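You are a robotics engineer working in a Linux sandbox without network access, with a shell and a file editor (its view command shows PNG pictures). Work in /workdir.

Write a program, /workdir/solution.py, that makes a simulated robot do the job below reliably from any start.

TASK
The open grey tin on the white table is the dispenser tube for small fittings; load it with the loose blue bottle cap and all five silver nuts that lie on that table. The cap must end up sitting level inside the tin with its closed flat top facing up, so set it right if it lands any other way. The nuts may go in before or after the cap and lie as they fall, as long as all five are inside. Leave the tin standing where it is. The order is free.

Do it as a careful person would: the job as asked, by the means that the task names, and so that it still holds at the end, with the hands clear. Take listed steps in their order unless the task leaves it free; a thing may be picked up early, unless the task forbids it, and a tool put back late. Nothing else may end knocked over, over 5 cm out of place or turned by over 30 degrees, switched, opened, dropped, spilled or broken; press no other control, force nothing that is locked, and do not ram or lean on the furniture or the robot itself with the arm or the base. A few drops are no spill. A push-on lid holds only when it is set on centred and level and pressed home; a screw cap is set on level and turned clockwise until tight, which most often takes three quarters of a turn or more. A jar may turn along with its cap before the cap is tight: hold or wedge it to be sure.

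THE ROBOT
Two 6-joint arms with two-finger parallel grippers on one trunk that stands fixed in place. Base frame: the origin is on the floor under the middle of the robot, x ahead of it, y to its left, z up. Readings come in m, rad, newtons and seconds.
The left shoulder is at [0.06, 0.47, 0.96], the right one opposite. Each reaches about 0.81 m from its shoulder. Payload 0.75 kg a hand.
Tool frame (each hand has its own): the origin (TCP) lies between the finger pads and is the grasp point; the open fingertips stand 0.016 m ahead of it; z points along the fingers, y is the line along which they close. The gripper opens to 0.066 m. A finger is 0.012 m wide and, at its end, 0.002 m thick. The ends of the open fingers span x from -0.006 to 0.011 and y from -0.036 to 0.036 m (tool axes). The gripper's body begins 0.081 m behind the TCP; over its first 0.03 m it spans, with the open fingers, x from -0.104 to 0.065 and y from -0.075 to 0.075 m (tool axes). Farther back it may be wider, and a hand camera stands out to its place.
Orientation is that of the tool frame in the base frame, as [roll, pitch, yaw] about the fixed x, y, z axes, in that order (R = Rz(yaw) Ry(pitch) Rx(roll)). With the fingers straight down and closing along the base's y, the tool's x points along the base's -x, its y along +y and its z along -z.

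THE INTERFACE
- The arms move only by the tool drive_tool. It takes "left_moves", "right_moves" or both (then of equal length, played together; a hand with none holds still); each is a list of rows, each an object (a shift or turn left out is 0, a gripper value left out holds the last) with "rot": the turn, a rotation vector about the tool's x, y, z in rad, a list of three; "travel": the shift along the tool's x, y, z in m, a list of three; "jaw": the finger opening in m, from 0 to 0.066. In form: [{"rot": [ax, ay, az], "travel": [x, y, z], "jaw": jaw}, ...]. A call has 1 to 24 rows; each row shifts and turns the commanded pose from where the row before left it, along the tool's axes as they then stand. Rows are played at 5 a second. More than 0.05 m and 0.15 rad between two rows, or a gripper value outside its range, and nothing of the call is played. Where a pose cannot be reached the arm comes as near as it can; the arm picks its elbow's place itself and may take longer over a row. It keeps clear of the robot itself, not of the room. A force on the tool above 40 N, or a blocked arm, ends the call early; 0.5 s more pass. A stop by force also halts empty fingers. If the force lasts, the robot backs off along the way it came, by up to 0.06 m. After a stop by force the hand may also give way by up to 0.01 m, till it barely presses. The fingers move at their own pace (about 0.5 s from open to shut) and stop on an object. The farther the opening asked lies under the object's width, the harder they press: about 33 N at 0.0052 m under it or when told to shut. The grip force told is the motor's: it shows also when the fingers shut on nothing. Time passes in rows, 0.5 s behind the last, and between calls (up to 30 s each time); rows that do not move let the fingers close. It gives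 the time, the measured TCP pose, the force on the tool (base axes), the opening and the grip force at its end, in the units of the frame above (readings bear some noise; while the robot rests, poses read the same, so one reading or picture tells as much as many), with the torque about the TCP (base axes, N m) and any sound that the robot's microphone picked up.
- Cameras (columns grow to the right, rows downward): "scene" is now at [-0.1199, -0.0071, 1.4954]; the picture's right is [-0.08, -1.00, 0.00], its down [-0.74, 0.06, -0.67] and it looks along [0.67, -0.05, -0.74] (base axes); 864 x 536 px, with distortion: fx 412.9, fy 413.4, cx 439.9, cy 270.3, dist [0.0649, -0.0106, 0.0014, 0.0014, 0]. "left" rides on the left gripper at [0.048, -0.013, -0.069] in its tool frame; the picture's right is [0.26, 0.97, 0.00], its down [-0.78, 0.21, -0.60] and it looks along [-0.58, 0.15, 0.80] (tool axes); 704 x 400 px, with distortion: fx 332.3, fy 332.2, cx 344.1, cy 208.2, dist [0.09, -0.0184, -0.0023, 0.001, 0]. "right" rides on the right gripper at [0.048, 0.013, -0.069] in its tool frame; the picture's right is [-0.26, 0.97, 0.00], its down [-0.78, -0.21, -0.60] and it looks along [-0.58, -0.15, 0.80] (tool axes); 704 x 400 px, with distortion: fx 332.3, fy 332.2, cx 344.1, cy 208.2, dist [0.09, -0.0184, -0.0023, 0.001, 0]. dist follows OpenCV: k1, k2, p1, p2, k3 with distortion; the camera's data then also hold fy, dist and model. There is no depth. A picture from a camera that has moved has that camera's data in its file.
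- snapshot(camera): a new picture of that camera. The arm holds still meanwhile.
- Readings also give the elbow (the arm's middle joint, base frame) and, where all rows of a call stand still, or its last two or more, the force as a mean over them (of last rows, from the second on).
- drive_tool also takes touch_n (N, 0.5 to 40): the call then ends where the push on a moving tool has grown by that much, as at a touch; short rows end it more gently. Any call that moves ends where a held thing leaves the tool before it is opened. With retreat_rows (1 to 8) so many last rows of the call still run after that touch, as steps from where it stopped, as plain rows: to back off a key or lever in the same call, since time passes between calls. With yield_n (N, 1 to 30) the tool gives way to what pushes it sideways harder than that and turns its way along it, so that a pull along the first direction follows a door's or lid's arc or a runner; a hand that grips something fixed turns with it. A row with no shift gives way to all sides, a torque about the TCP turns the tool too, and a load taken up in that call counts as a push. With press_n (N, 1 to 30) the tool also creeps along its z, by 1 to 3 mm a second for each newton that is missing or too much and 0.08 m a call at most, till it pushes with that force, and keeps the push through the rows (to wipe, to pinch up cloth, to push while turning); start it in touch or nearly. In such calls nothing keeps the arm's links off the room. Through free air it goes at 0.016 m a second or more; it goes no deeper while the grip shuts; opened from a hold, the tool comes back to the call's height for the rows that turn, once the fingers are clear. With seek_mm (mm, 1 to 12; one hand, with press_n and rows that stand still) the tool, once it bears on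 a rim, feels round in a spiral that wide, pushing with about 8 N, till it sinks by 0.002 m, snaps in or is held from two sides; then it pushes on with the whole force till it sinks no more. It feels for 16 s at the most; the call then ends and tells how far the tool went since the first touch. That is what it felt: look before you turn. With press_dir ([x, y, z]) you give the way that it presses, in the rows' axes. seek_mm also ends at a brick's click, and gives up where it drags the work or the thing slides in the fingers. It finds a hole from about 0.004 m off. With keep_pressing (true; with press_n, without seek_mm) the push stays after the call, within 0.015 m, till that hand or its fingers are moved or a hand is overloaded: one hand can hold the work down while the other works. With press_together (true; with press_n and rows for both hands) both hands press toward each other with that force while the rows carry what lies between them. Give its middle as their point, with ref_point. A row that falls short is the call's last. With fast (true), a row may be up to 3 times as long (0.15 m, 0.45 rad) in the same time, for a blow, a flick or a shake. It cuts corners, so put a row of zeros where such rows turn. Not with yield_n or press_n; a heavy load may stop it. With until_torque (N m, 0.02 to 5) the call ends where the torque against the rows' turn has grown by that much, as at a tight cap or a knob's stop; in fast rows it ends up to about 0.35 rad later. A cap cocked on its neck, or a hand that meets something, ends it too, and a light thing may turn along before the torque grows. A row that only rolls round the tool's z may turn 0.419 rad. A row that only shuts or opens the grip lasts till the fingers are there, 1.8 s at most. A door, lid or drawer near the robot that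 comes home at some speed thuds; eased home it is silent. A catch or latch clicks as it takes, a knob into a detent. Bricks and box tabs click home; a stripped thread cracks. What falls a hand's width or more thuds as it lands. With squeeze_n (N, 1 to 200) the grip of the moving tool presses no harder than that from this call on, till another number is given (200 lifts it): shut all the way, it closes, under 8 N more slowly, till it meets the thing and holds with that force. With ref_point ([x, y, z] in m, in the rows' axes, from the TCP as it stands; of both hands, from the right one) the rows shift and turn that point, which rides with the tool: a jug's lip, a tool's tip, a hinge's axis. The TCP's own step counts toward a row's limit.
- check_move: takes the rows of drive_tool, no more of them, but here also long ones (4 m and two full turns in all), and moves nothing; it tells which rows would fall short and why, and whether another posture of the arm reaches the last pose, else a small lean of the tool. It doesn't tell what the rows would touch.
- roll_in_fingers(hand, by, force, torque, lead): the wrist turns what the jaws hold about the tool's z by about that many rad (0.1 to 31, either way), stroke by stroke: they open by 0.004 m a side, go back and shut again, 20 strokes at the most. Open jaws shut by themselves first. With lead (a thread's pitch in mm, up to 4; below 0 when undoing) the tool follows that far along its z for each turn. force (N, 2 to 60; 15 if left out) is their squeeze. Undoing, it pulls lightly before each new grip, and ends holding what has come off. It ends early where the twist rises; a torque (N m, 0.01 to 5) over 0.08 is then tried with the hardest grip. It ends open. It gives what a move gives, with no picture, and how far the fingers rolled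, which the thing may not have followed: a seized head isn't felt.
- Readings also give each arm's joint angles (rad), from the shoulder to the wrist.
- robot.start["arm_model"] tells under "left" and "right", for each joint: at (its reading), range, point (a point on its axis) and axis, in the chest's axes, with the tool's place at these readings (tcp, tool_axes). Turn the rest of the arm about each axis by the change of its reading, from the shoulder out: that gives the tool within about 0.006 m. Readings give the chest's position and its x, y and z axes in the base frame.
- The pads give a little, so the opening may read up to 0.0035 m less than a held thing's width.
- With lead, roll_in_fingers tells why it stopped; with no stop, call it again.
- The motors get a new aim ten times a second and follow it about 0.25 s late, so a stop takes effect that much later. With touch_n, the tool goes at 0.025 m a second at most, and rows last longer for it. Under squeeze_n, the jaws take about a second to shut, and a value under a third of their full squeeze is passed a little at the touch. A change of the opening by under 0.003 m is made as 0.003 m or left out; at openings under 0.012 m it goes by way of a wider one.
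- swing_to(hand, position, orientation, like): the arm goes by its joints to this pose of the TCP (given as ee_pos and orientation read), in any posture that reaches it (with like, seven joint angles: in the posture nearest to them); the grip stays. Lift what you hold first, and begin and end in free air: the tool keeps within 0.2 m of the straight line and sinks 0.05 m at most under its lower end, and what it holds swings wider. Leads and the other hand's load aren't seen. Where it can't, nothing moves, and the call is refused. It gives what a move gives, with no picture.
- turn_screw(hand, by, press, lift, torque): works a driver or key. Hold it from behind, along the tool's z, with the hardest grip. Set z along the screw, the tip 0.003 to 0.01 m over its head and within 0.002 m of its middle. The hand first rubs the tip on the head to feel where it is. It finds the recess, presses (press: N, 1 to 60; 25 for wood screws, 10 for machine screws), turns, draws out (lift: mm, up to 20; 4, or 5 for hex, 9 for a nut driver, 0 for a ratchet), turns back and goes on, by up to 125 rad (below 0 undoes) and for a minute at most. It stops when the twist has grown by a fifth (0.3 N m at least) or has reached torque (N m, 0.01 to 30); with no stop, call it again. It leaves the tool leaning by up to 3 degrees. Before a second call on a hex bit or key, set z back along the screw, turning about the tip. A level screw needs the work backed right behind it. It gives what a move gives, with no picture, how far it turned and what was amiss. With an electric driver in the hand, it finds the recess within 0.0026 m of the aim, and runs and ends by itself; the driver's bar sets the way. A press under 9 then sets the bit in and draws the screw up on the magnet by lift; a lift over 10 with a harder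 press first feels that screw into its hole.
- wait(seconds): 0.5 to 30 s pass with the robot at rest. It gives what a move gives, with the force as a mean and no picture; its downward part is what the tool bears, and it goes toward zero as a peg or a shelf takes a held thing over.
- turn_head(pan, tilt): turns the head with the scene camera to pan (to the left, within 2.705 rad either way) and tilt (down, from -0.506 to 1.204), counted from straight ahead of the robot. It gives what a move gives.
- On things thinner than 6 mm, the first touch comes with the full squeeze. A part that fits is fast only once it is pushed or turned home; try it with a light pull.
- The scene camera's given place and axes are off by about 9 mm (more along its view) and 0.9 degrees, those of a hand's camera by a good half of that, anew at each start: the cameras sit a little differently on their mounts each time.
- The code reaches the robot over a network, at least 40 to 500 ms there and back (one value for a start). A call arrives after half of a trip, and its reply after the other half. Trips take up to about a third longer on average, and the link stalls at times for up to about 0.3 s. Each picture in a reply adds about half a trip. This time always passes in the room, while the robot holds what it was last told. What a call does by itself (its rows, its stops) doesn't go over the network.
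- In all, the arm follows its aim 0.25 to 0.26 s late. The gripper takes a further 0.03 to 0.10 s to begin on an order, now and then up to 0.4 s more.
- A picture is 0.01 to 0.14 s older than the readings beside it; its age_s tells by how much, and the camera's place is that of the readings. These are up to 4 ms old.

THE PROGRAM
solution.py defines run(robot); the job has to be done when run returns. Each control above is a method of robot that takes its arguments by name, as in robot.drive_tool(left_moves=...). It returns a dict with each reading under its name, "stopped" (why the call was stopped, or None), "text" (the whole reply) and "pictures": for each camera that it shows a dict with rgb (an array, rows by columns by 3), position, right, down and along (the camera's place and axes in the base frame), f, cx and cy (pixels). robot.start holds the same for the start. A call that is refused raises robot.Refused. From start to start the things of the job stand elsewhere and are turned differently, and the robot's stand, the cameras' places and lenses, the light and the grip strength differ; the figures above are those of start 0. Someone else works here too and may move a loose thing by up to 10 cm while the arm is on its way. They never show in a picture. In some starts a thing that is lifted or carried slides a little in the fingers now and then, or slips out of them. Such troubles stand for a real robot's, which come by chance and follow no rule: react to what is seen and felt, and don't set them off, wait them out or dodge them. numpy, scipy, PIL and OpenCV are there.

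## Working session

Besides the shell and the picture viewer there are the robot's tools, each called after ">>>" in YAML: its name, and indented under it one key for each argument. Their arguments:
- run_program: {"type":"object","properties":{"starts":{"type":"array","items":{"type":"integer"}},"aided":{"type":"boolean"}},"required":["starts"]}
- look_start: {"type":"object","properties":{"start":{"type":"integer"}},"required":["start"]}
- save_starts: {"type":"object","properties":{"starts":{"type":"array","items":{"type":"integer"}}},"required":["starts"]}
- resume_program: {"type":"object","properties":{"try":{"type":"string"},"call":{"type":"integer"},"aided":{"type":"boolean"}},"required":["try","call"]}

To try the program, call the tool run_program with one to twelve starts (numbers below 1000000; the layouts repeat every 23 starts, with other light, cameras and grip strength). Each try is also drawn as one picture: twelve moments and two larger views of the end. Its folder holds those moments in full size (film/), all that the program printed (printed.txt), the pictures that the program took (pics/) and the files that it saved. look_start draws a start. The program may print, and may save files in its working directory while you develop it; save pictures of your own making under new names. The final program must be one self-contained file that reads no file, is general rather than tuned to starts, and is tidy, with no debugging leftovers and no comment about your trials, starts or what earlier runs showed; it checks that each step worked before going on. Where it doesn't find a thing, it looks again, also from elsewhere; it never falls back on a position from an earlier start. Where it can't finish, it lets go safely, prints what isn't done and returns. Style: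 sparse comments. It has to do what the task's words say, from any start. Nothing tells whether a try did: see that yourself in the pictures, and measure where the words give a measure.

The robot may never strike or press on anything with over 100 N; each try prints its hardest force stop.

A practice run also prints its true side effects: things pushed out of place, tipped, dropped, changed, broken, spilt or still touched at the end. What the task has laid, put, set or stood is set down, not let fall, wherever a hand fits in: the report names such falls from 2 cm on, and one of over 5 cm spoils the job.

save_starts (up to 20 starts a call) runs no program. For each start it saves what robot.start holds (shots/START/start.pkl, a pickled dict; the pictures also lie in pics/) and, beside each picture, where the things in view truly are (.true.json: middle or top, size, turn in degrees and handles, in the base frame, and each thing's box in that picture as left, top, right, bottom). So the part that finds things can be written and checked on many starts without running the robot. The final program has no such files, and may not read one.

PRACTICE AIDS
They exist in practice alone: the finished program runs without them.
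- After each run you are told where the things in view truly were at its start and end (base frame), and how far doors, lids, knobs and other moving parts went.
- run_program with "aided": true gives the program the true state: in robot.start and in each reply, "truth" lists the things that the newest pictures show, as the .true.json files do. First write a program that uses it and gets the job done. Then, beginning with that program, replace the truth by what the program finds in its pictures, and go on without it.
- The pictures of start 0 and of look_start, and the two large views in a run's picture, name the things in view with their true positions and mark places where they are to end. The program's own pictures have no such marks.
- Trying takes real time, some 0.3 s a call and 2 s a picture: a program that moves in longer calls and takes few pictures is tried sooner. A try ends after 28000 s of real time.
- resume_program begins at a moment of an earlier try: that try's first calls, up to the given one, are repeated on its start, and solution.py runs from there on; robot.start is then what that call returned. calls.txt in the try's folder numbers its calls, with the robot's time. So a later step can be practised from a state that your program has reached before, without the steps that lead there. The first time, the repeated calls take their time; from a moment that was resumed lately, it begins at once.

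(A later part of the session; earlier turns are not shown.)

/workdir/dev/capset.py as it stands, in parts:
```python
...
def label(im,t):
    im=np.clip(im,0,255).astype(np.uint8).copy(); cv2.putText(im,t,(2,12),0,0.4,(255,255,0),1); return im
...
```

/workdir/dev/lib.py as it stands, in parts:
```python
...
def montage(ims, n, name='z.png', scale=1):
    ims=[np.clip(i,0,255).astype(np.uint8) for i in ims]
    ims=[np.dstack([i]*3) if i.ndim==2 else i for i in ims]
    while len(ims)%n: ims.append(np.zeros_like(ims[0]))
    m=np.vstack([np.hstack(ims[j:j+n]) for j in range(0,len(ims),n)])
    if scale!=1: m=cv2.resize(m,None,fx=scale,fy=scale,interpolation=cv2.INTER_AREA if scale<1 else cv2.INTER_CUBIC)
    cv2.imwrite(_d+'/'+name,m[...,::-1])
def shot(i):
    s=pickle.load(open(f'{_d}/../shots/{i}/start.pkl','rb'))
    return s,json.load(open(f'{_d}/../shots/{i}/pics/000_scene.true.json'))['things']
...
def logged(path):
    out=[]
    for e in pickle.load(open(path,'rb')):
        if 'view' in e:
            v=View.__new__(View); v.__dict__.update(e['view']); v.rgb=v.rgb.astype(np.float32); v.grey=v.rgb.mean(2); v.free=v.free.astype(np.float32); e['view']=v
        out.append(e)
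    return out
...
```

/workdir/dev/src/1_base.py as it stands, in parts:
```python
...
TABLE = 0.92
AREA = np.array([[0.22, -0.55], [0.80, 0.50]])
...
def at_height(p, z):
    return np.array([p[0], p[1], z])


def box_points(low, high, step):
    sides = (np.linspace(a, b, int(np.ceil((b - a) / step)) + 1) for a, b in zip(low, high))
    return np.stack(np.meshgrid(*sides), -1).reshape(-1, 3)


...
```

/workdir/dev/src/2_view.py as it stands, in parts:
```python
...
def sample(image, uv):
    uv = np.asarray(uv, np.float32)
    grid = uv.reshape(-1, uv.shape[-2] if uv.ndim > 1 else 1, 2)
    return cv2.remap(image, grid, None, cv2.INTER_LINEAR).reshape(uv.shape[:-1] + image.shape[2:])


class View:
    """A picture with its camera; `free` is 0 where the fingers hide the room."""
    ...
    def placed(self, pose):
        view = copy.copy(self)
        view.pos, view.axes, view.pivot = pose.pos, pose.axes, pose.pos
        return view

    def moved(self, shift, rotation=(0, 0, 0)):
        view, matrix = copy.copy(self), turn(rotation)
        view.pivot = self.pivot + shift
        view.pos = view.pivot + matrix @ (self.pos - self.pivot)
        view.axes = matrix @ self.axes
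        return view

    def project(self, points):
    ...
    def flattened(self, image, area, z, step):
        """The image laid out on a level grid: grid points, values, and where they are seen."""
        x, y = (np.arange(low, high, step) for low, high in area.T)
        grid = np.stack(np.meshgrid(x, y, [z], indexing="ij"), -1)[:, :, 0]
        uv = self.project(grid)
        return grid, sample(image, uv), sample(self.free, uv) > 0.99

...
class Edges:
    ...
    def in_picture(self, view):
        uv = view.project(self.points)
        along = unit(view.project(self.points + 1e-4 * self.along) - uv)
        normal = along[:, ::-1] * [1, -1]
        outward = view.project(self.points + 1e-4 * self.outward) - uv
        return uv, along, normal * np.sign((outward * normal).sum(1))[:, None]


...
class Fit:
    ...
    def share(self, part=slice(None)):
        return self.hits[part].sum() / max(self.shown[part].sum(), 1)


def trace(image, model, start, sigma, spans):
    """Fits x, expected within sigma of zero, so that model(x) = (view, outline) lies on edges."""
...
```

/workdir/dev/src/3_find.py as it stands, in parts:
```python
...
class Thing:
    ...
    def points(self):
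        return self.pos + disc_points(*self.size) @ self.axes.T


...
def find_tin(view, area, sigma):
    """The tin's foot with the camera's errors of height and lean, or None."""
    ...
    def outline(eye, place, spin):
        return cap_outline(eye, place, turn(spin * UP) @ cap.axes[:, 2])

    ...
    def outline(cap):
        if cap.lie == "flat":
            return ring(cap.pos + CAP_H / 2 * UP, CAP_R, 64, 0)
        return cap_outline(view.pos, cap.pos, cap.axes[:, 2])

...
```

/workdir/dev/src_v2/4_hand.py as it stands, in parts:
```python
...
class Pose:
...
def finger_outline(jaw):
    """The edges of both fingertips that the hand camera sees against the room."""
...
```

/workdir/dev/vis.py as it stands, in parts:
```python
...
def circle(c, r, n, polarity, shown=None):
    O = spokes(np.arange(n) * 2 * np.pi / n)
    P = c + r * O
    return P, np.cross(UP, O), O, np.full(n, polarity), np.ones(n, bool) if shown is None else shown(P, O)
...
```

>>> run_program:
  starts: [121,123,126,127,129,130]
  aided: true

```text
start 121: the program ran to its end; ended at 226 s after 141 calls; force stops 0; side effects: none; picture: runs/012_start121/film.png
truly, at the start (base frame, m): cap middle [0.49, 0.104, 0.933], turned -90.0 degrees; nut middle [0.351, -0.033, 0.924], turned 3.0 degrees; spares tin middle [0.451, -0.012, 0.96], turned 21.0 degrees; nut middle [0.584, -0.114, 0.924], turned 33.0 degrees; nut middle [0.383, -0.177, 0.924], turned -91.0 degrees; nut middle [0.47, 0.219, 0.924], turned 83.0 degrees; nut middle [0.512, -0.263, 0.924], turned 111.0 degrees
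truly, at the end (base frame, m): cap middle [0.463, -0.025, 0.937], turned -101.0 degrees; tin top [0.451, -0.012, 0.924], turned 21.0 degrees; spares tin middle [0.451, -0.012, 0.96], turned 21.0 degrees; nut middle [0.463, -0.006, 0.954], turned 47.0 degrees; nut middle [0.477, -0.034, 0.954], turned -130.0 degrees; front dock contact block middle [0.61, -0.64, 0.984], slid to -0.0 (shut 0.0, open 0.003); square adapter plate middle [0.623, -0.433, 0.929], turned -92.0 degrees; front dock lock pin middle [0.592, -0.73, 0.985], slid to 0.0 (shut 0.0, open 0.026)
truly, parts that move: front dock contact block slides from 0 (shut) to 3 (open) mm: -0 at the start, -0 to -0 on the way, -0 at the end; front dock lock pin slides from 0 (shut) to 26 (open) mm: 0 at the start, 0 to 0 on the way, 0 at the end; corner dock lock pin slides from 0 (shut) to 26 (open) mm: 0 at the start, 0 to 0 on the way, 0 at the end; corner dock contact block slides from 0 (shut) to 3 (open) mm: 2 at the start, 2 to 2 on the way, 2 at the end
The cap sits top up in the tin, and all the nuts are in.

start 123: the program ran to its end; ended at 327 s after 185 calls; force stops 0; side effects: none; picture: runs/012_start123/film.png
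truly, at the start (base frame, m): cap middle [0.49, 0.1, 0.933], turned -90.0 degrees; nut middle [0.446, 0.154, 0.924], turned 58.0 degrees; spares tin middle [0.443, -0.028, 0.96], turned -88.0 degrees; nut middle [0.362, -0.149, 0.924], turned -145.0 degrees; nut middle [0.337, -0.045, 0.924], turned 63.0 degrees; nut middle [0.387, 0.159, 0.924], turned -46.0 degrees; nut middle [0.37, -0.222, 0.924], turned 84.0 degrees
truly, at the end (base frame, m): cap middle [0.452, -0.041, 0.937], turned -102.0 degrees; nut middle [0.446, 0.154, 0.924], turned 58.0 degrees; spares tin middle [0.442, -0.027, 0.96], turned -88.0 degrees; nut middle [0.362, -0.149, 0.924], turned -145.0 degrees; nut middle [0.337, -0.045, 0.924], turned 63.0 degrees; nut middle [0.387, 0.159, 0.924], turned -46.0 degrees; nut middle [0.37, -0.222, 0.924], turned 84.0 degrees; square adapter plate middle [0.623, -0.437, 0.929], turned -92.0 degrees; front dock contact block middle [0.61, -0.691, 0.984], slid to -0.0 (shut 0.0, open 0.003)
truly, parts that move: front dock contact block slides from 0 (shut) to 3 (open) mm: -0 at the start, -0 to -0 on the way, -0 at the end; corner dock lock pin slides from 0 (shut) to 26 (open) mm: 0 at the start, 0 to 0 on the way, 0 at the end; corner dock contact block slides from 0 (shut) to 3 (open) mm: 2 at the start, 2 to 2 on the way, 2 at the end
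Trying again: the hand camera doesn't show the fingertips.
Trying again: the hand camera doesn't show the fingertips.
Trying again: the hand camera doesn't show the fingertips.
Trying again: the hand camera doesn't show the fingertips.
Trying again: the hand camera doesn't show the fingertips.
Trying again: the hand camera doesn't show the fingertips.
Trying again: the hand camera doesn't show the fingertips.
Trying again: the hand camera doesn't show the fingertips.
Trying again: the hand camera doesn't show the fingertips.
Trying again: the hand camera doesn't show the fingertips.
Trying again: the hand camera doesn't show the fingertips.
Trying again: the hand camera doesn't show the fingertips.
Trying again: the hand camera doesn't show the fingertips.
Trying again: the hand camera doesn't show the fingertips.
Trying again: the hand camera doesn't show the fingertips.
Trying again: the hand camera doesn't show the fingertips.
Trying again: the hand camera doesn't show the fingertips.
Trying again: the hand camera doesn't show the fingertips.
Trying again: the hand camera doesn't show the fingertips.
Trying again: the hand camera doesn't show the fingertips.
Trying again: the hand camera doesn't show the fingertips.
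Trying again: the hand camera doesn't show the fingertips.
Trying again: the hand camera doesn't show the fingertips.
Trying again: the hand camera doesn't show the fingertips.
Trying again: the hand camera doesn't show the fingertips.
Trying again: the hand camera doesn't show the fingertips.
Trying again: the hand camera doesn't show the fingertips.
Trying again: the hand camera doesn't show the fingertips.
Trying again: the hand camera doesn't show the fingertips.
Trying again: the hand camera doesn't show the fingertips.
Trying again: the hand camera doesn't show the fingertips.
Trying again: the hand camera doesn't show the fingertips.
Trying again: the hand camera doesn't show the fingertips.
Trying again: the hand camera doesn't show the fingertips.
Trying again: the hand camera doesn't show the fingertips.
Trying again: the hand camera doesn't show the fingertips.
Trying again: the hand camera doesn't show the fingertips.
Not done: the cap was not seen sitting top up in the tin.
Not done: 5 of the nuts did not go into the tin.

start 126: the program ran to its end; ended at 244 s after 179 calls; force stops 2, the hardest at 40 N; side effects: none; picture: runs/012_start126/film.png
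truly, at the start (base frame, m): cap middle [0.44, 0.204, 0.933], turned -90.0 degrees; tin top [0.408, 0.095, 0.924], turned -80.0 degrees; nut middle [0.308, 0.265, 0.924], turned -57.0 degrees; spares tin middle [0.408, 0.095, 0.96], turned -80.0 degrees; nut middle [0.458, -0.18, 0.924], turned 51.0 degrees; nut middle [0.425, -0.101, 0.924], turned -103.0 degrees; nut middle [0.374, 0.334, 0.924], turned -7.0 degrees; nut middle [0.366, -0.156, 0.924], turned -71.0 degrees; square adapter plate middle [0.573, -0.333, 0.929], turned -92.0 degrees; front dock contact block middle [0.56, -0.69, 0.984], slid to -0.0 (shut 0.0, open 0.003); front dock lock pin middle [0.542, -0.78, 0.985], slid to 0.0 (shut 0.0, open 0.026)
truly, at the end (base frame, m): cap middle [0.405, 0.094, 0.937], turned 34.0 degrees; nut middle [0.414, 0.095, 0.954], turned -42.0 degrees; spares tin middle [0.406, 0.096, 0.96], turned -80.0 degrees; nut middle [0.407, 0.081, 0.958], turned -97.0 degrees; front dock contact block middle [0.56, -0.69, 0.984], slid to -0.0 (shut 0.0, open 0.003); square adapter plate middle [0.573, -0.333, 0.929], turned -92.0 degrees; front dock lock pin middle [0.542, -0.78, 0.985], slid to 0.0 (shut 0.0, open 0.026)
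truly, parts that move: front dock contact block slides from 0 (shut) to 3 (open) mm: -0 at the start, -0 to -0 on the way, -0 at the end; front dock lock pin slides from 0 (shut) to 26 (open) mm: 0 at the start, 0 to 0 on the way, 0 at the end; corner dock lock pin slides from 0 (shut) to 26 (open) mm: 0 at the start, 0 to 0 on the way, 0 at the end; corner dock contact block slides from 0 (shut) to 3 (open) mm: 2 at the start, 2 to 2 on the way, 2 at the end
Trying again: the left arm stopped: stopped in row 2 (left hand): the force on the tool passed its limit at 40 N (the readings are from after the stop); the commanded pose is now the measured one.
Trying again: the left arm stopped: stopped in row 3 (left hand): the force on the tool passed its limit at 40 N (the readings are from after the stop); the commanded pose is now the measured one.
The cap sits top up in the tin, and all the nuts are in.

start 127: the program ran to its end; ended at 215 s after 152 calls; force stops 0; side effects: none; picture: runs/012_start127/film.png
truly, at the start (base frame, m): cap middle [0.44, 0.096, 0.933], turned -90.0 degrees; tin top [0.399, -0.03, 0.924], turned 173.0 degrees; nut middle [0.381, 0.093, 0.924], turned 176.0 degrees; spares tin middle [0.399, -0.03, 0.96], turned 173.0 degrees; nut middle [0.474, -0.281, 0.924], turned -39.0 degrees; nut middle [0.353, -0.131, 0.924], turned 90.0 degrees; nut middle [0.312, 0.274, 0.924], turned 33.0 degrees; nut middle [0.347, -0.313, 0.924], turned 77.0 degrees
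truly, at the end (base frame, m): cap middle [0.412, -0.046, 0.937], turned -102.0 degrees; nut middle [0.428, -0.051, 0.954], turned -15.0 degrees; spares tin middle [0.4, -0.029, 0.96], turned 173.0 degrees; nut middle [0.41, -0.027, 0.954], turned -4.0 degrees; nut middle [0.416, -0.039, 0.958], turned -29.0 degrees; square adapter plate middle [0.573, -0.441, 0.929], turned -92.0 degrees; front dock contact block middle [0.56, -0.69, 0.984], slid to -0.0 (shut 0.0, open 0.003); front dock lock pin middle [0.542, -0.78, 0.985], slid to 0.0 (shut 0.0, open 0.026)
truly, parts that move: front dock contact block slides from 0 (shut) to 3 (open) mm: -0 at the start, -0 to -0 on the way, -0 at the end; front dock lock pin slides from 0 (shut) to 26 (open) mm: 0 at the start, 0 to 0 on the way, 0 at the end; corner dock lock pin slides from 0 (shut) to 26 (open) mm: 0 at the start, 0 to 0 on the way, 0 at the end; corner dock contact block slides from 0 (shut) to 3 (open) mm: 2 at the start, 2 to 2 on the way, 2 at the end
The cap sits top up in the tin, and all the nuts are in.

start 129: the program ran to its end; ended at 204 s after 152 calls; force stops 0; side effects: none; picture: runs/012_start129/film.png
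truly, at the start (base frame, m): cap middle [0.49, 0.221, 0.933], turned -90.0 degrees; nut middle [0.349, 0.205, 0.924], turned 90.0 degrees; spares tin middle [0.436, 0.051, 0.96], turned 168.0 degrees; nut middle [0.421, -0.087, 0.924], turned -11.0 degrees; nut middle [0.39, -0.053, 0.924], turned 21.0 degrees; nut middle [0.368, 0.239, 0.924], turned -126.0 degrees; nut middle [0.349, -0.001, 0.924], turned 125.0 degrees; square adapter plate middle [0.623, -0.317, 0.929], turned -92.0 degrees; front dock contact block middle [0.61, -0.74, 0.984], slid to -0.0 (shut 0.0, open 0.003)
truly, at the end (base frame, m): cap middle [0.437, 0.026, 0.937], turned -115.0 degrees; tin top [0.432, 0.04, 0.924], turned 162.0 degrees; nut middle [0.443, 0.043, 0.954], turned 74.0 degrees; spares tin middle [0.432, 0.04, 0.96], turned 162.0 degrees; nut middle [0.438, 0.057, 0.932], turned 153.0 degrees; nut middle [0.454, 0.061, 0.928], turned 145.0 degrees; nut middle [0.433, 0.026, 0.954], turned -167.0 degrees; nut middle [0.452, 0.064, 0.94], turned -145.0 degrees
truly, parts that move: front dock contact block slides from 0 (shut) to 3 (open) mm: -0 at the start, -0 to -0 on the way, -0 at the end; corner dock lock pin slides from 0 (shut) to 26 (open) mm: 0 at the start, 0 to 0 on the way, 0 at the end; corner dock contact block slides from 0 (shut) to 3 (open) mm: 2 at the start, 2 to 2 on the way, 2 at the end
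Trying again: the nut is not where it lay.
The cap sits top up in the tin, and all the nuts are in.

start 130: the program ran to its end; ended at 319 s after 239 calls; force stops 0; side effects: none; picture: runs/012_start130/film.png
truly, at the start (base frame, m): cap middle [0.49, 0.164, 0.933], turned -90.0 degrees; nut middle [0.343, 0.029, 0.924], turned -45.0 degrees; spares tin middle [0.456, 0.014, 0.96], turned 132.0 degrees; nut middle [0.578, -0.133, 0.924], turned -58.0 degrees; nut middle [0.361, -0.053, 0.924], turned -97.0 degrees; nut middle [0.38, 0.262, 0.924], turned -123.0 degrees; nut middle [0.428, -0.21, 0.924], turned -18.0 degrees; square adapter plate middle [0.623, -0.373, 0.929], turned -92.0 degrees; front dock contact block middle [0.61, -0.74, 0.984], slid to -0.0 (shut 0.0, open 0.003)
truly, at the end (base frame, m): cap middle [0.467, -0.003, 0.937], turned -105.0 degrees; tin top [0.454, 0.013, 0.924], turned 133.0 degrees; nut middle [0.481, -0.009, 0.954], turned 118.0 degrees; spares tin middle [0.454, 0.013, 0.96], turned 133.0 degrees; nut middle [0.466, 0.03, 0.928], turned 80.0 degrees; nut middle [0.47, -0.004, 0.959], turned 63.0 degrees; square adapter plate middle [0.623, -0.373, 0.929], turned -92.0 degrees; front dock contact block middle [0.61, -0.74, 0.984], slid to -0.0 (shut 0.0, open 0.003)
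truly, parts that move: front dock contact block slides from 0 (shut) to 3 (open) mm: -0 at the start, -0 to -0 on the way, -0 at the end; corner dock lock pin slides from 0 (shut) to 26 (open) mm: 0 at the start, 0 to 0 on the way, 0 at the end; corner dock contact block slides from 0 (shut) to 3 (open) mm: 2 at the start, 2 to 2 on the way, 2 at the end
Trying again: the right arm doesn't get into the tin.
Trying again: the right arm doesn't get into the tin.
Trying again: the nut is not where it lay.
The cap sits top up in the tin, and all the nuts are in.
```

```bash
cd /workdir/runs; cat 012_start126/log.txt | sed 's/array//g' | grep -v "^inspect\|refine\|grip\|^    cap" | cut -c1-230; echo; cat 012_start129/log.txt | sed 's/array//g' | grep -A3 "deliver" | cut -c1-200; echo;  cat 012_start130/log.txt | sed 's/array//g' | grep  "deliver\|pick\|TROUB\|set down" | cut -c1-200
```

```text
survey [0.405 0.096 0.92 ] [('nut', ([0.306, 0.267]), 0.088), ('nut', ([ 0.368, -0.157]), 0.085), ('nut', ([ 0.427, -0.102]), 0.084), ('nut', ([ 0.46 , -0.181]), 0.082), ('nut', ([0.373, 0.337]), 0.074), ('nut', ([0.72 , 0.225]), 
  align left [ 4.635 -7.986  0.   ] dz 5.2 [-3.374  6.581  0.   ]
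 pick left cap flat [0.434 0.209 0.933] pitch -0 into tin
  at [0.569 0.577 0.376]
  deliver left height 32 lean 0
  align left [ 0.013 -0.274  0.   ] dz 0.1 [0.007 0.031 0.   ]
  at [ 0.102  0.331 -0.018] 0.046
  align left [-4.431 -0.469  0.   ] dz -2.6 [-0.016 -0.012  0.   ]
    in tin flat 0.86 [np.float32(-0.005879402)]
 pick left nut flat [0.311 0.274 0.924] pitch -0 into tin
  at [-0.199 -0.381 -0.534]
  deliver left height 45 lean 2
  align left [2.714 4.359 0.   ] dz 2.1 [-0.096  0.008  0.   ]
  at [-0.299 -0.439 -0.2  ] 0.0155
 pick left nut flat [ 0.355 -0.167  0.924] pitch 45 into tin
  at [-1.314 -0.527 -0.605]
  deliver left height 45 lean 0
  align left [-0.037 -0.925  0.   ] dz -3.4 [-0.081  0.111  0.   ]
  at [-0.481 -0.24  -1.847] 0.0152
  align right [-5.688  1.224  0.   ] dz 2.2 [0.081 0.961 0.   ]
 pick right nut flat [ 0.457 -0.179  0.924] pitch -5 to table
  at [ 1.131 -0.233 -0.771]
  set down [ 0.405 -0.044  0.925]
 pick left nut flat [ 0.401 -0.044  0.924] pitch 30 into tin
  at [-0.438 -0.379 -1.81 ]
  deliver left height 45 lean 5
  align left [-0.242  0.384  0.   ] dz 7.7 [-0.021 -0.007  0.   ]
  unsettled left [[0.5, -0.9, 4.1], [1.1, 1.0, -2.6], [-0.5, -0.0, -4.6], [-0.4, -0.2, -2.6], [1.1, -1.1, -3.1], [0.3, -0.1, -1.4]] [-0.889  0.833  0.756  0.135  1.537 -0.054] [-0.886  0.831  0.769  0.133  1.517 -0.052] [-0.888  0
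  at [-1.182 -0.064 -1.374] 0.0152
 pick left nut flat [ 0.416 -0.109  0.924] pitch 40 into tin
  at [-1.357  0.02  -0.58 ]
  deliver left height 45 lean 0
  align left [-0.669  0.318  0.   ] dz 5.5 [-0.009 -0.104  0.   ]
  at [0.975 0.423 0.166] 0.0152
 pick left nut flat [0.371 0.343 0.924] pitch -0 into tin
  at [-0.225 -0.57  -0.067]
  deliver left height 45 lean 0
  align left [ 1.701 -1.941  0.   ] dz 1.1 [-0.103  0.057  0.   ]
  unsettled left [[-0.1, -0.4, 3.2], [-2.2, 2.1, -3.7], [-0.2, -0.4, 2.8], [0.4, 0.0, 3.1], [0.3, -0.2, 2.8], [-0.6, -0.6, -1.9]] [-0.899  0.803  0.719  0.134  1.626 -0.062] [-0.9    0.839  0.732  0.136  1.615 -0.068] [-0.9    0.7
  at [-1.243 -0.011 -0.461] 0.0155
   [call 164] stopped: stopped in row 2 (left hand): the force on the tool passed its limit at 40 N (the readings are from after the stop); the commanded pose is now the measured one
TROUBLE the left arm stopped: stopped in row 2 (left hand): the force on the tool passed its limit at 40 N (the readings are from after the stop); the commanded pose is now the measured one
survey [0.405 0.096 0.92 ] [('nut', ([0.723, 0.225]), 0.042), ('nut', ([0.381, 0.369]), 0.031)] 123
   [call 171] stopped: stopped in row 3 (left hand): the force on the tool passed its limit at 40 N (the readings are from after the stop); the commanded pose is now the measured one
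TROUBLE the left arm stopped: stopped in row 3 (left hand): the force on the tool passed its limit at 40 N (the readings are from after the stop); the commanded pose is now the measured one
survey [0.405 0.096 0.92 ] [('nut', ([0.723, 0.225]), 0.042), ('nut', ([0.381, 0.368]), 0.031)] 123

  deliver left height 30 lean 15
  align left [0.464 0.646 0.   ] dz -1.9 [ 0.08  -0.083  0.   ]
  at [-0.038 -0.256 -1.377] 0.046
  align left [ 0.577 -0.629  0.   ] dz -2.2 [ 0.005 -0.031  0.   ]
--
  deliver right height 45 lean 38
  align right [-4.421  5.805  0.   ] dz -2.9 [-0.138  0.015  0.   ]
  at [-0.377 -1.253 -0.748] 0.0153
inspect right [ 0.367 -0.   ] [('nut', 'flat', ([ 0.436, -0.092]), 0.76), ('nut', 'flat', ([ 0.368, -0.006]), 0.74)]
--
  deliver right height 45 lean 38
  align right [-1.432 -0.178  0.   ] dz -2.0 [-0.027  0.013  0.   ]
  at [ 0.299 -0.271 -0.01 ] 0.0153
inspect right [ 0.436 -0.092] [('nut', 'flat', ([ 0.442, -0.093]), 0.78)]
--
  deliver right height 45 lean 35
  align right [-1.112 -2.214  0.   ] dz -3.5 [-0.13   0.005  0.   ]
  at [0.59  0.481 0.187] 0.0156
inspect left [0.363 0.208] [('nut', 'flat', ([0.38, 0.24]), 0.87), ('nut', 'flat', ([0.362, 0.206]), 0.94)]
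--
  deliver left height 45 lean 13
  align left [ -3.668 -10.151   0.   ] dz 1.1 [ 0.053 -0.198  0.   ]
  at [-0.005  0.196  0.789] 0.0156
inspect left [0.38  0.239] [('nut', 'flat', ([0.385, 0.25 ]), 0.92)]
--
  deliver left height 45 lean 15
  align left [-0.259 -0.02   0.   ] dz -0.1 [ 0.05  -0.134  0.   ]
  at [-0.215 -0.39   0.377] 0.0153
survey [0.45  0.052 0.92 ] [('nut', ([ 0.723, -0.378]), 0.009), ('nut', ([ 0.726, -0.259]), 0.007)] 122

 pick left cap flat [0.486 0.178 0.933] pitch 30 into tin
  deliver left height 36 lean 30
 pick left nut flat [0.332 0.039 0.924] pitch -0 into tin
  deliver left height 45 lean 28
 pick right nut flat [ 0.356 -0.042  0.924] pitch -0 into tin
  deliver right height 45 lean 32
 pick right nut flat [ 0.419 -0.201  0.924] pitch -0 into tin
TROUBLE the right arm doesn't get into the tin
  set down [ 0.45  -0.133  0.925]
 pick right nut flat [ 0.447 -0.131  0.924] pitch -0 into tin
TROUBLE the right arm doesn't get into the tin
  set down [ 0.45  -0.173  0.925]
 pick left nut flat [0.369 0.27  0.924] pitch -0 into tin
  deliver left height 45 lean 28
 pick right nut flat [ 0.448 -0.172  0.924] pitch -0 into tin
  deliver right height 45 lean 32
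 pick right nut flat [ 0.572 -0.12   0.924] pitch 25 into tin
TROUBLE the nut is not where it lay
 pick right nut flat [ 0.594 -0.065  0.924] pitch 40 into tin
  deliver right height 45 lean 30
```

```bash
cd /workdir/dev; cat > m1.py <<'EOF'
from capset import *
L=logged('../runs/012_start123/log.pkl'); print([(e['tag'],e['side']) for e in L[:12]])
ims=[]
e=L[-1]; v=e['view']; mount=Pose(**e['mount'])
view=v.placed(mount); view.free=np.ones_like(view.grey); outline=finger_outline(e['width'])
image = 40 * np.log(view.grey + 10)
shifts = box_points((-0.015, -0.015, -0.014), (0.015, 0.015, 0.014), 0.0012)
uv = view.project(outline.points[::3] - shifts[:, None])
across, soft = 4 * outline.in_picture(view)[2][::3], cv2.GaussianBlur(image, (0, 0), 2)
contrast = np.clip(sample(soft, uv + across) - sample(soft, uv - across), -10, 25).sum(1)
fit = trace(image, lambda x: (view.moved(x[:3], x[3:]), outline), [*shifts[contrast.argmax()], 0, 0, 0],[0.005] * 3 + [0.008] * 3, (6, 4, 3, 3))
print(fit.share(), fit.x*1000, e['width'])
im=view.rgb.astype(np.uint8).copy()
for p,h in zip(view.moved(fit.x[:3],fit.x[3:]).project(outline.points),fit.hits): cv2.circle(im,tuple(int(round(x)) for x in p),1,(0,255,0) if h else (255,0,0),-1)
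montage([im],1,scale=1.5)
EOF
python m1.py
```

```text
[('use', 'left'), ('align', 'left'), ('look_at_table', 'left'), ('refine', 'left'), ('refine', 'left'), ('align', 'left'), ('release', 'left'), ('use', 'right'), ('use', 'right'), ('use', 'right'), ('use', 'right'), ('use', 'right')]
0.7777777777777778 [ 2.3 -5.8 -9.4  6.6 -3.9 -6.7] 0.0659
```

View /workdir/dev/z.png

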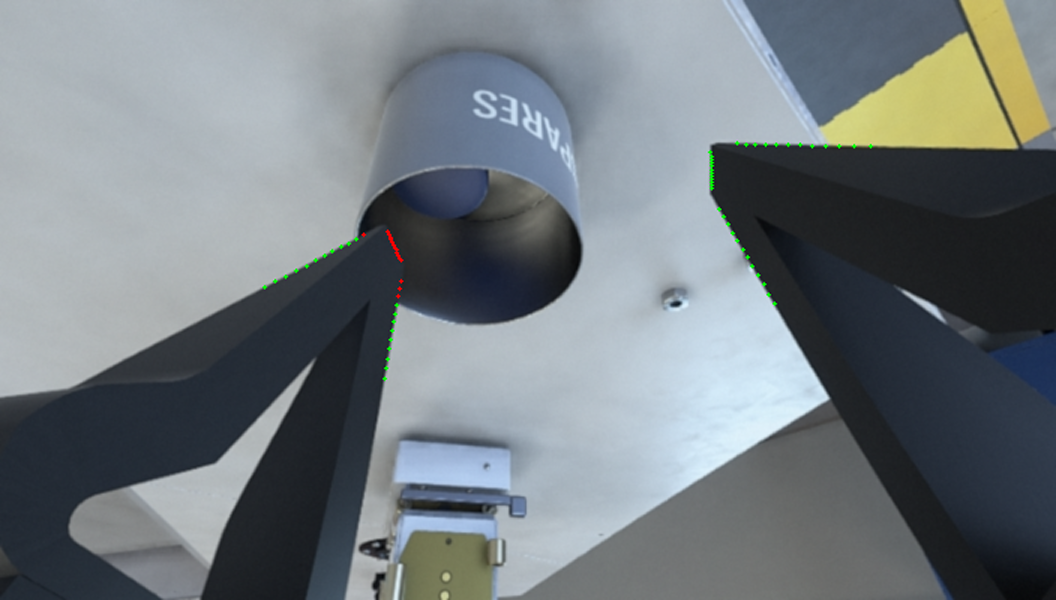

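```bash
cd /workdir/runs; sed -n 160,180p 012_start126/calls.txt | cut -c1-330; ls 012_start126 012_start126/film | head -40
```

```text
160 201.8 s snapshot
161 202.8 s drive_tool
162 204.4 s drive_tool
163 210.1 s drive_tool
164 210.9 s drive_tool
165 215.3 s drive_tool
166 215.4 s snapshot
167 221.2 s drive_tool
168 222.0 s drive_tool
169 222.8 s drive_tool
170 222.8 s snapshot
171 224.6 s drive_tool
172 230.0 s drive_tool
173 230.1 s snapshot
174 235.7 s drive_tool
175 236.5 s drive_tool
176 236.6 s snapshot
177 238.5 s drive_tool
178 238.5 s snapshot
179 244.2 s drive_tool
012_start126:
calls.txt
film
film.png
log.pkl
log.txt
pics
printed.txt
solution.py

012_start126/film:
00_0s.png
01_14s.png
02_33s.png
03_56s.png
04_74s.png
05_94s.png
06_113s.png
07_139s.png
08_165s.png
09_196s.png
10_230s.png
11_244s.png
```

View /workdir/runs/012_start126/film.png

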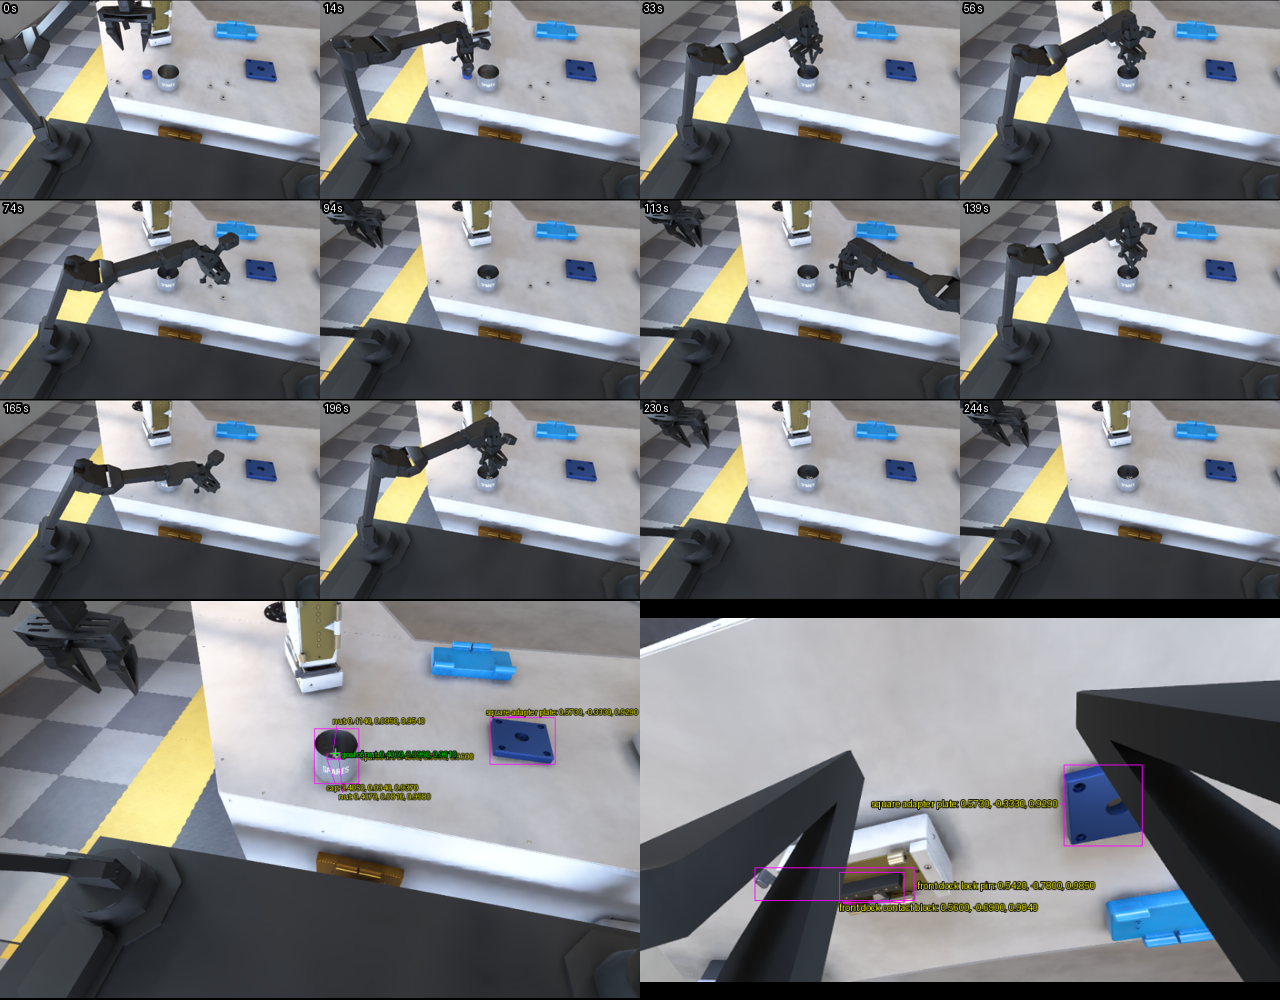

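```bash
cd /workdir/dev; cat > w1.py <<'EOF'
from capset import *
ims=[]; N=[]
for i in range(23):
    s,T=shot(i); v=View(s['pictures']['scene'])
    foot,h,_=find_tin(v,AREA,[0.01, 0.01, 0.012, 0.003, 0.003]); tin=[t for t in T if t['name']=='spares tin'][0]['centre']
    v=v.moved(at_height(np.array(tin)-foot,h))
    nuts=np.array([t['centre'] for t in T if t['name'] in('nut','cap')]); N.append(nuts)
    pl=[t['centre'] for t in T if 'plate' in t['name']]
    print(i,'tin',np.round(tin[:2],2).tolist(),'x %.2f..%.2f y %.2f..%.2f'%(nuts[:,0].min(),nuts[:,0].max(),nuts[:,1].min(),nuts[:,1].max()),'plate',pl and pl[0][:2],end=' | ' if i%2==0 else '\n')
    A=np.array([[0.2,-0.8],[0.95,0.7]]); g,im,seen=v.flattened(v.rgb,A,TABLE,0.004); im=(im*seen[...,None]).astype(np.uint8)
    for x in (0.68,): im[int((x-0.2)/0.004)]=(255,0,0)
    for y in (-0.56,): im[:,int((y+0.8)/0.004)]=(255,0,0)
    ims.append(label(im[::-1,::-1],str(i)))
montage(ims,4)
EOF
python w1.py
```

```text
0 tin [0.4, -0.04] x 0.33..0.59 y -0.20..0.16 plate [] | 1 tin [0.38, -0.01] x 0.32..0.55 y -0.28..0.19 plate [0.573, -0.431]
2 tin [0.42, 0.07] x 0.41..0.58 y -0.32..0.32 plate [] | 3 tin [0.38, 0.02] x 0.40..0.54 y -0.20..0.19 plate []
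4 tin [0.36, -0.11] x 0.34..0.56 y -0.34..0.12 plate [] | 5 tin [0.44, 0.04] x 0.48..0.60 y -0.21..0.20 plate [0.673, -0.383]
6 tin [0.45, -0.01] x 0.35..0.58 y -0.26..0.22 plate [] | 7 tin [0.36, -0.11] x 0.33..0.50 y -0.30..0.04 plate []
8 tin [0.44, -0.03] x 0.34..0.49 y -0.22..0.16 plate [0.623, -0.437] | 9 tin [0.34, 0.0] x 0.32..0.50 y -0.26..0.16 plate []
10 tin [0.4, -0.13] x 0.29..0.44 y -0.28..0.04 plate [] | 11 tin [0.41, 0.1] x 0.31..0.46 y -0.18..0.33 plate [0.573, -0.333]
12 tin [0.4, -0.03] x 0.31..0.47 y -0.31..0.27 plate [] | 13 tin [0.36, 0.04] x 0.31..0.49 y -0.12..0.28 plate [0.573, -0.34]
14 tin [0.44, 0.05] x 0.35..0.49 y -0.09..0.24 plate [0.623, -0.317] | 15 tin [0.46, 0.01] x 0.34..0.58 y -0.21..0.26 plate [0.623, -0.373]
16 tin [0.52, 0.0] x 0.41..0.65 y -0.26..0.27 plate [] | 17 tin [0.48, 0.02] x 0.39..0.54 y -0.20..0.31 plate []
18 tin [0.32, 0.13] x 0.29..0.47 y -0.14..0.26 plate [0.573, -0.279] | 19 tin [0.35, 0.01] x 0.32..0.46 y -0.17..0.21 plate []
20 tin [0.46, -0.04] x 0.40..0.54 y -0.21..0.25 plate [0.673, -0.413] | 21 tin [0.45, 0.03] x 0.34..0.53 y -0.19..0.27 plate []
22 tin [0.38, -0.01] x 0.36..0.58 y -0.20..0.21 plate [] | 
```

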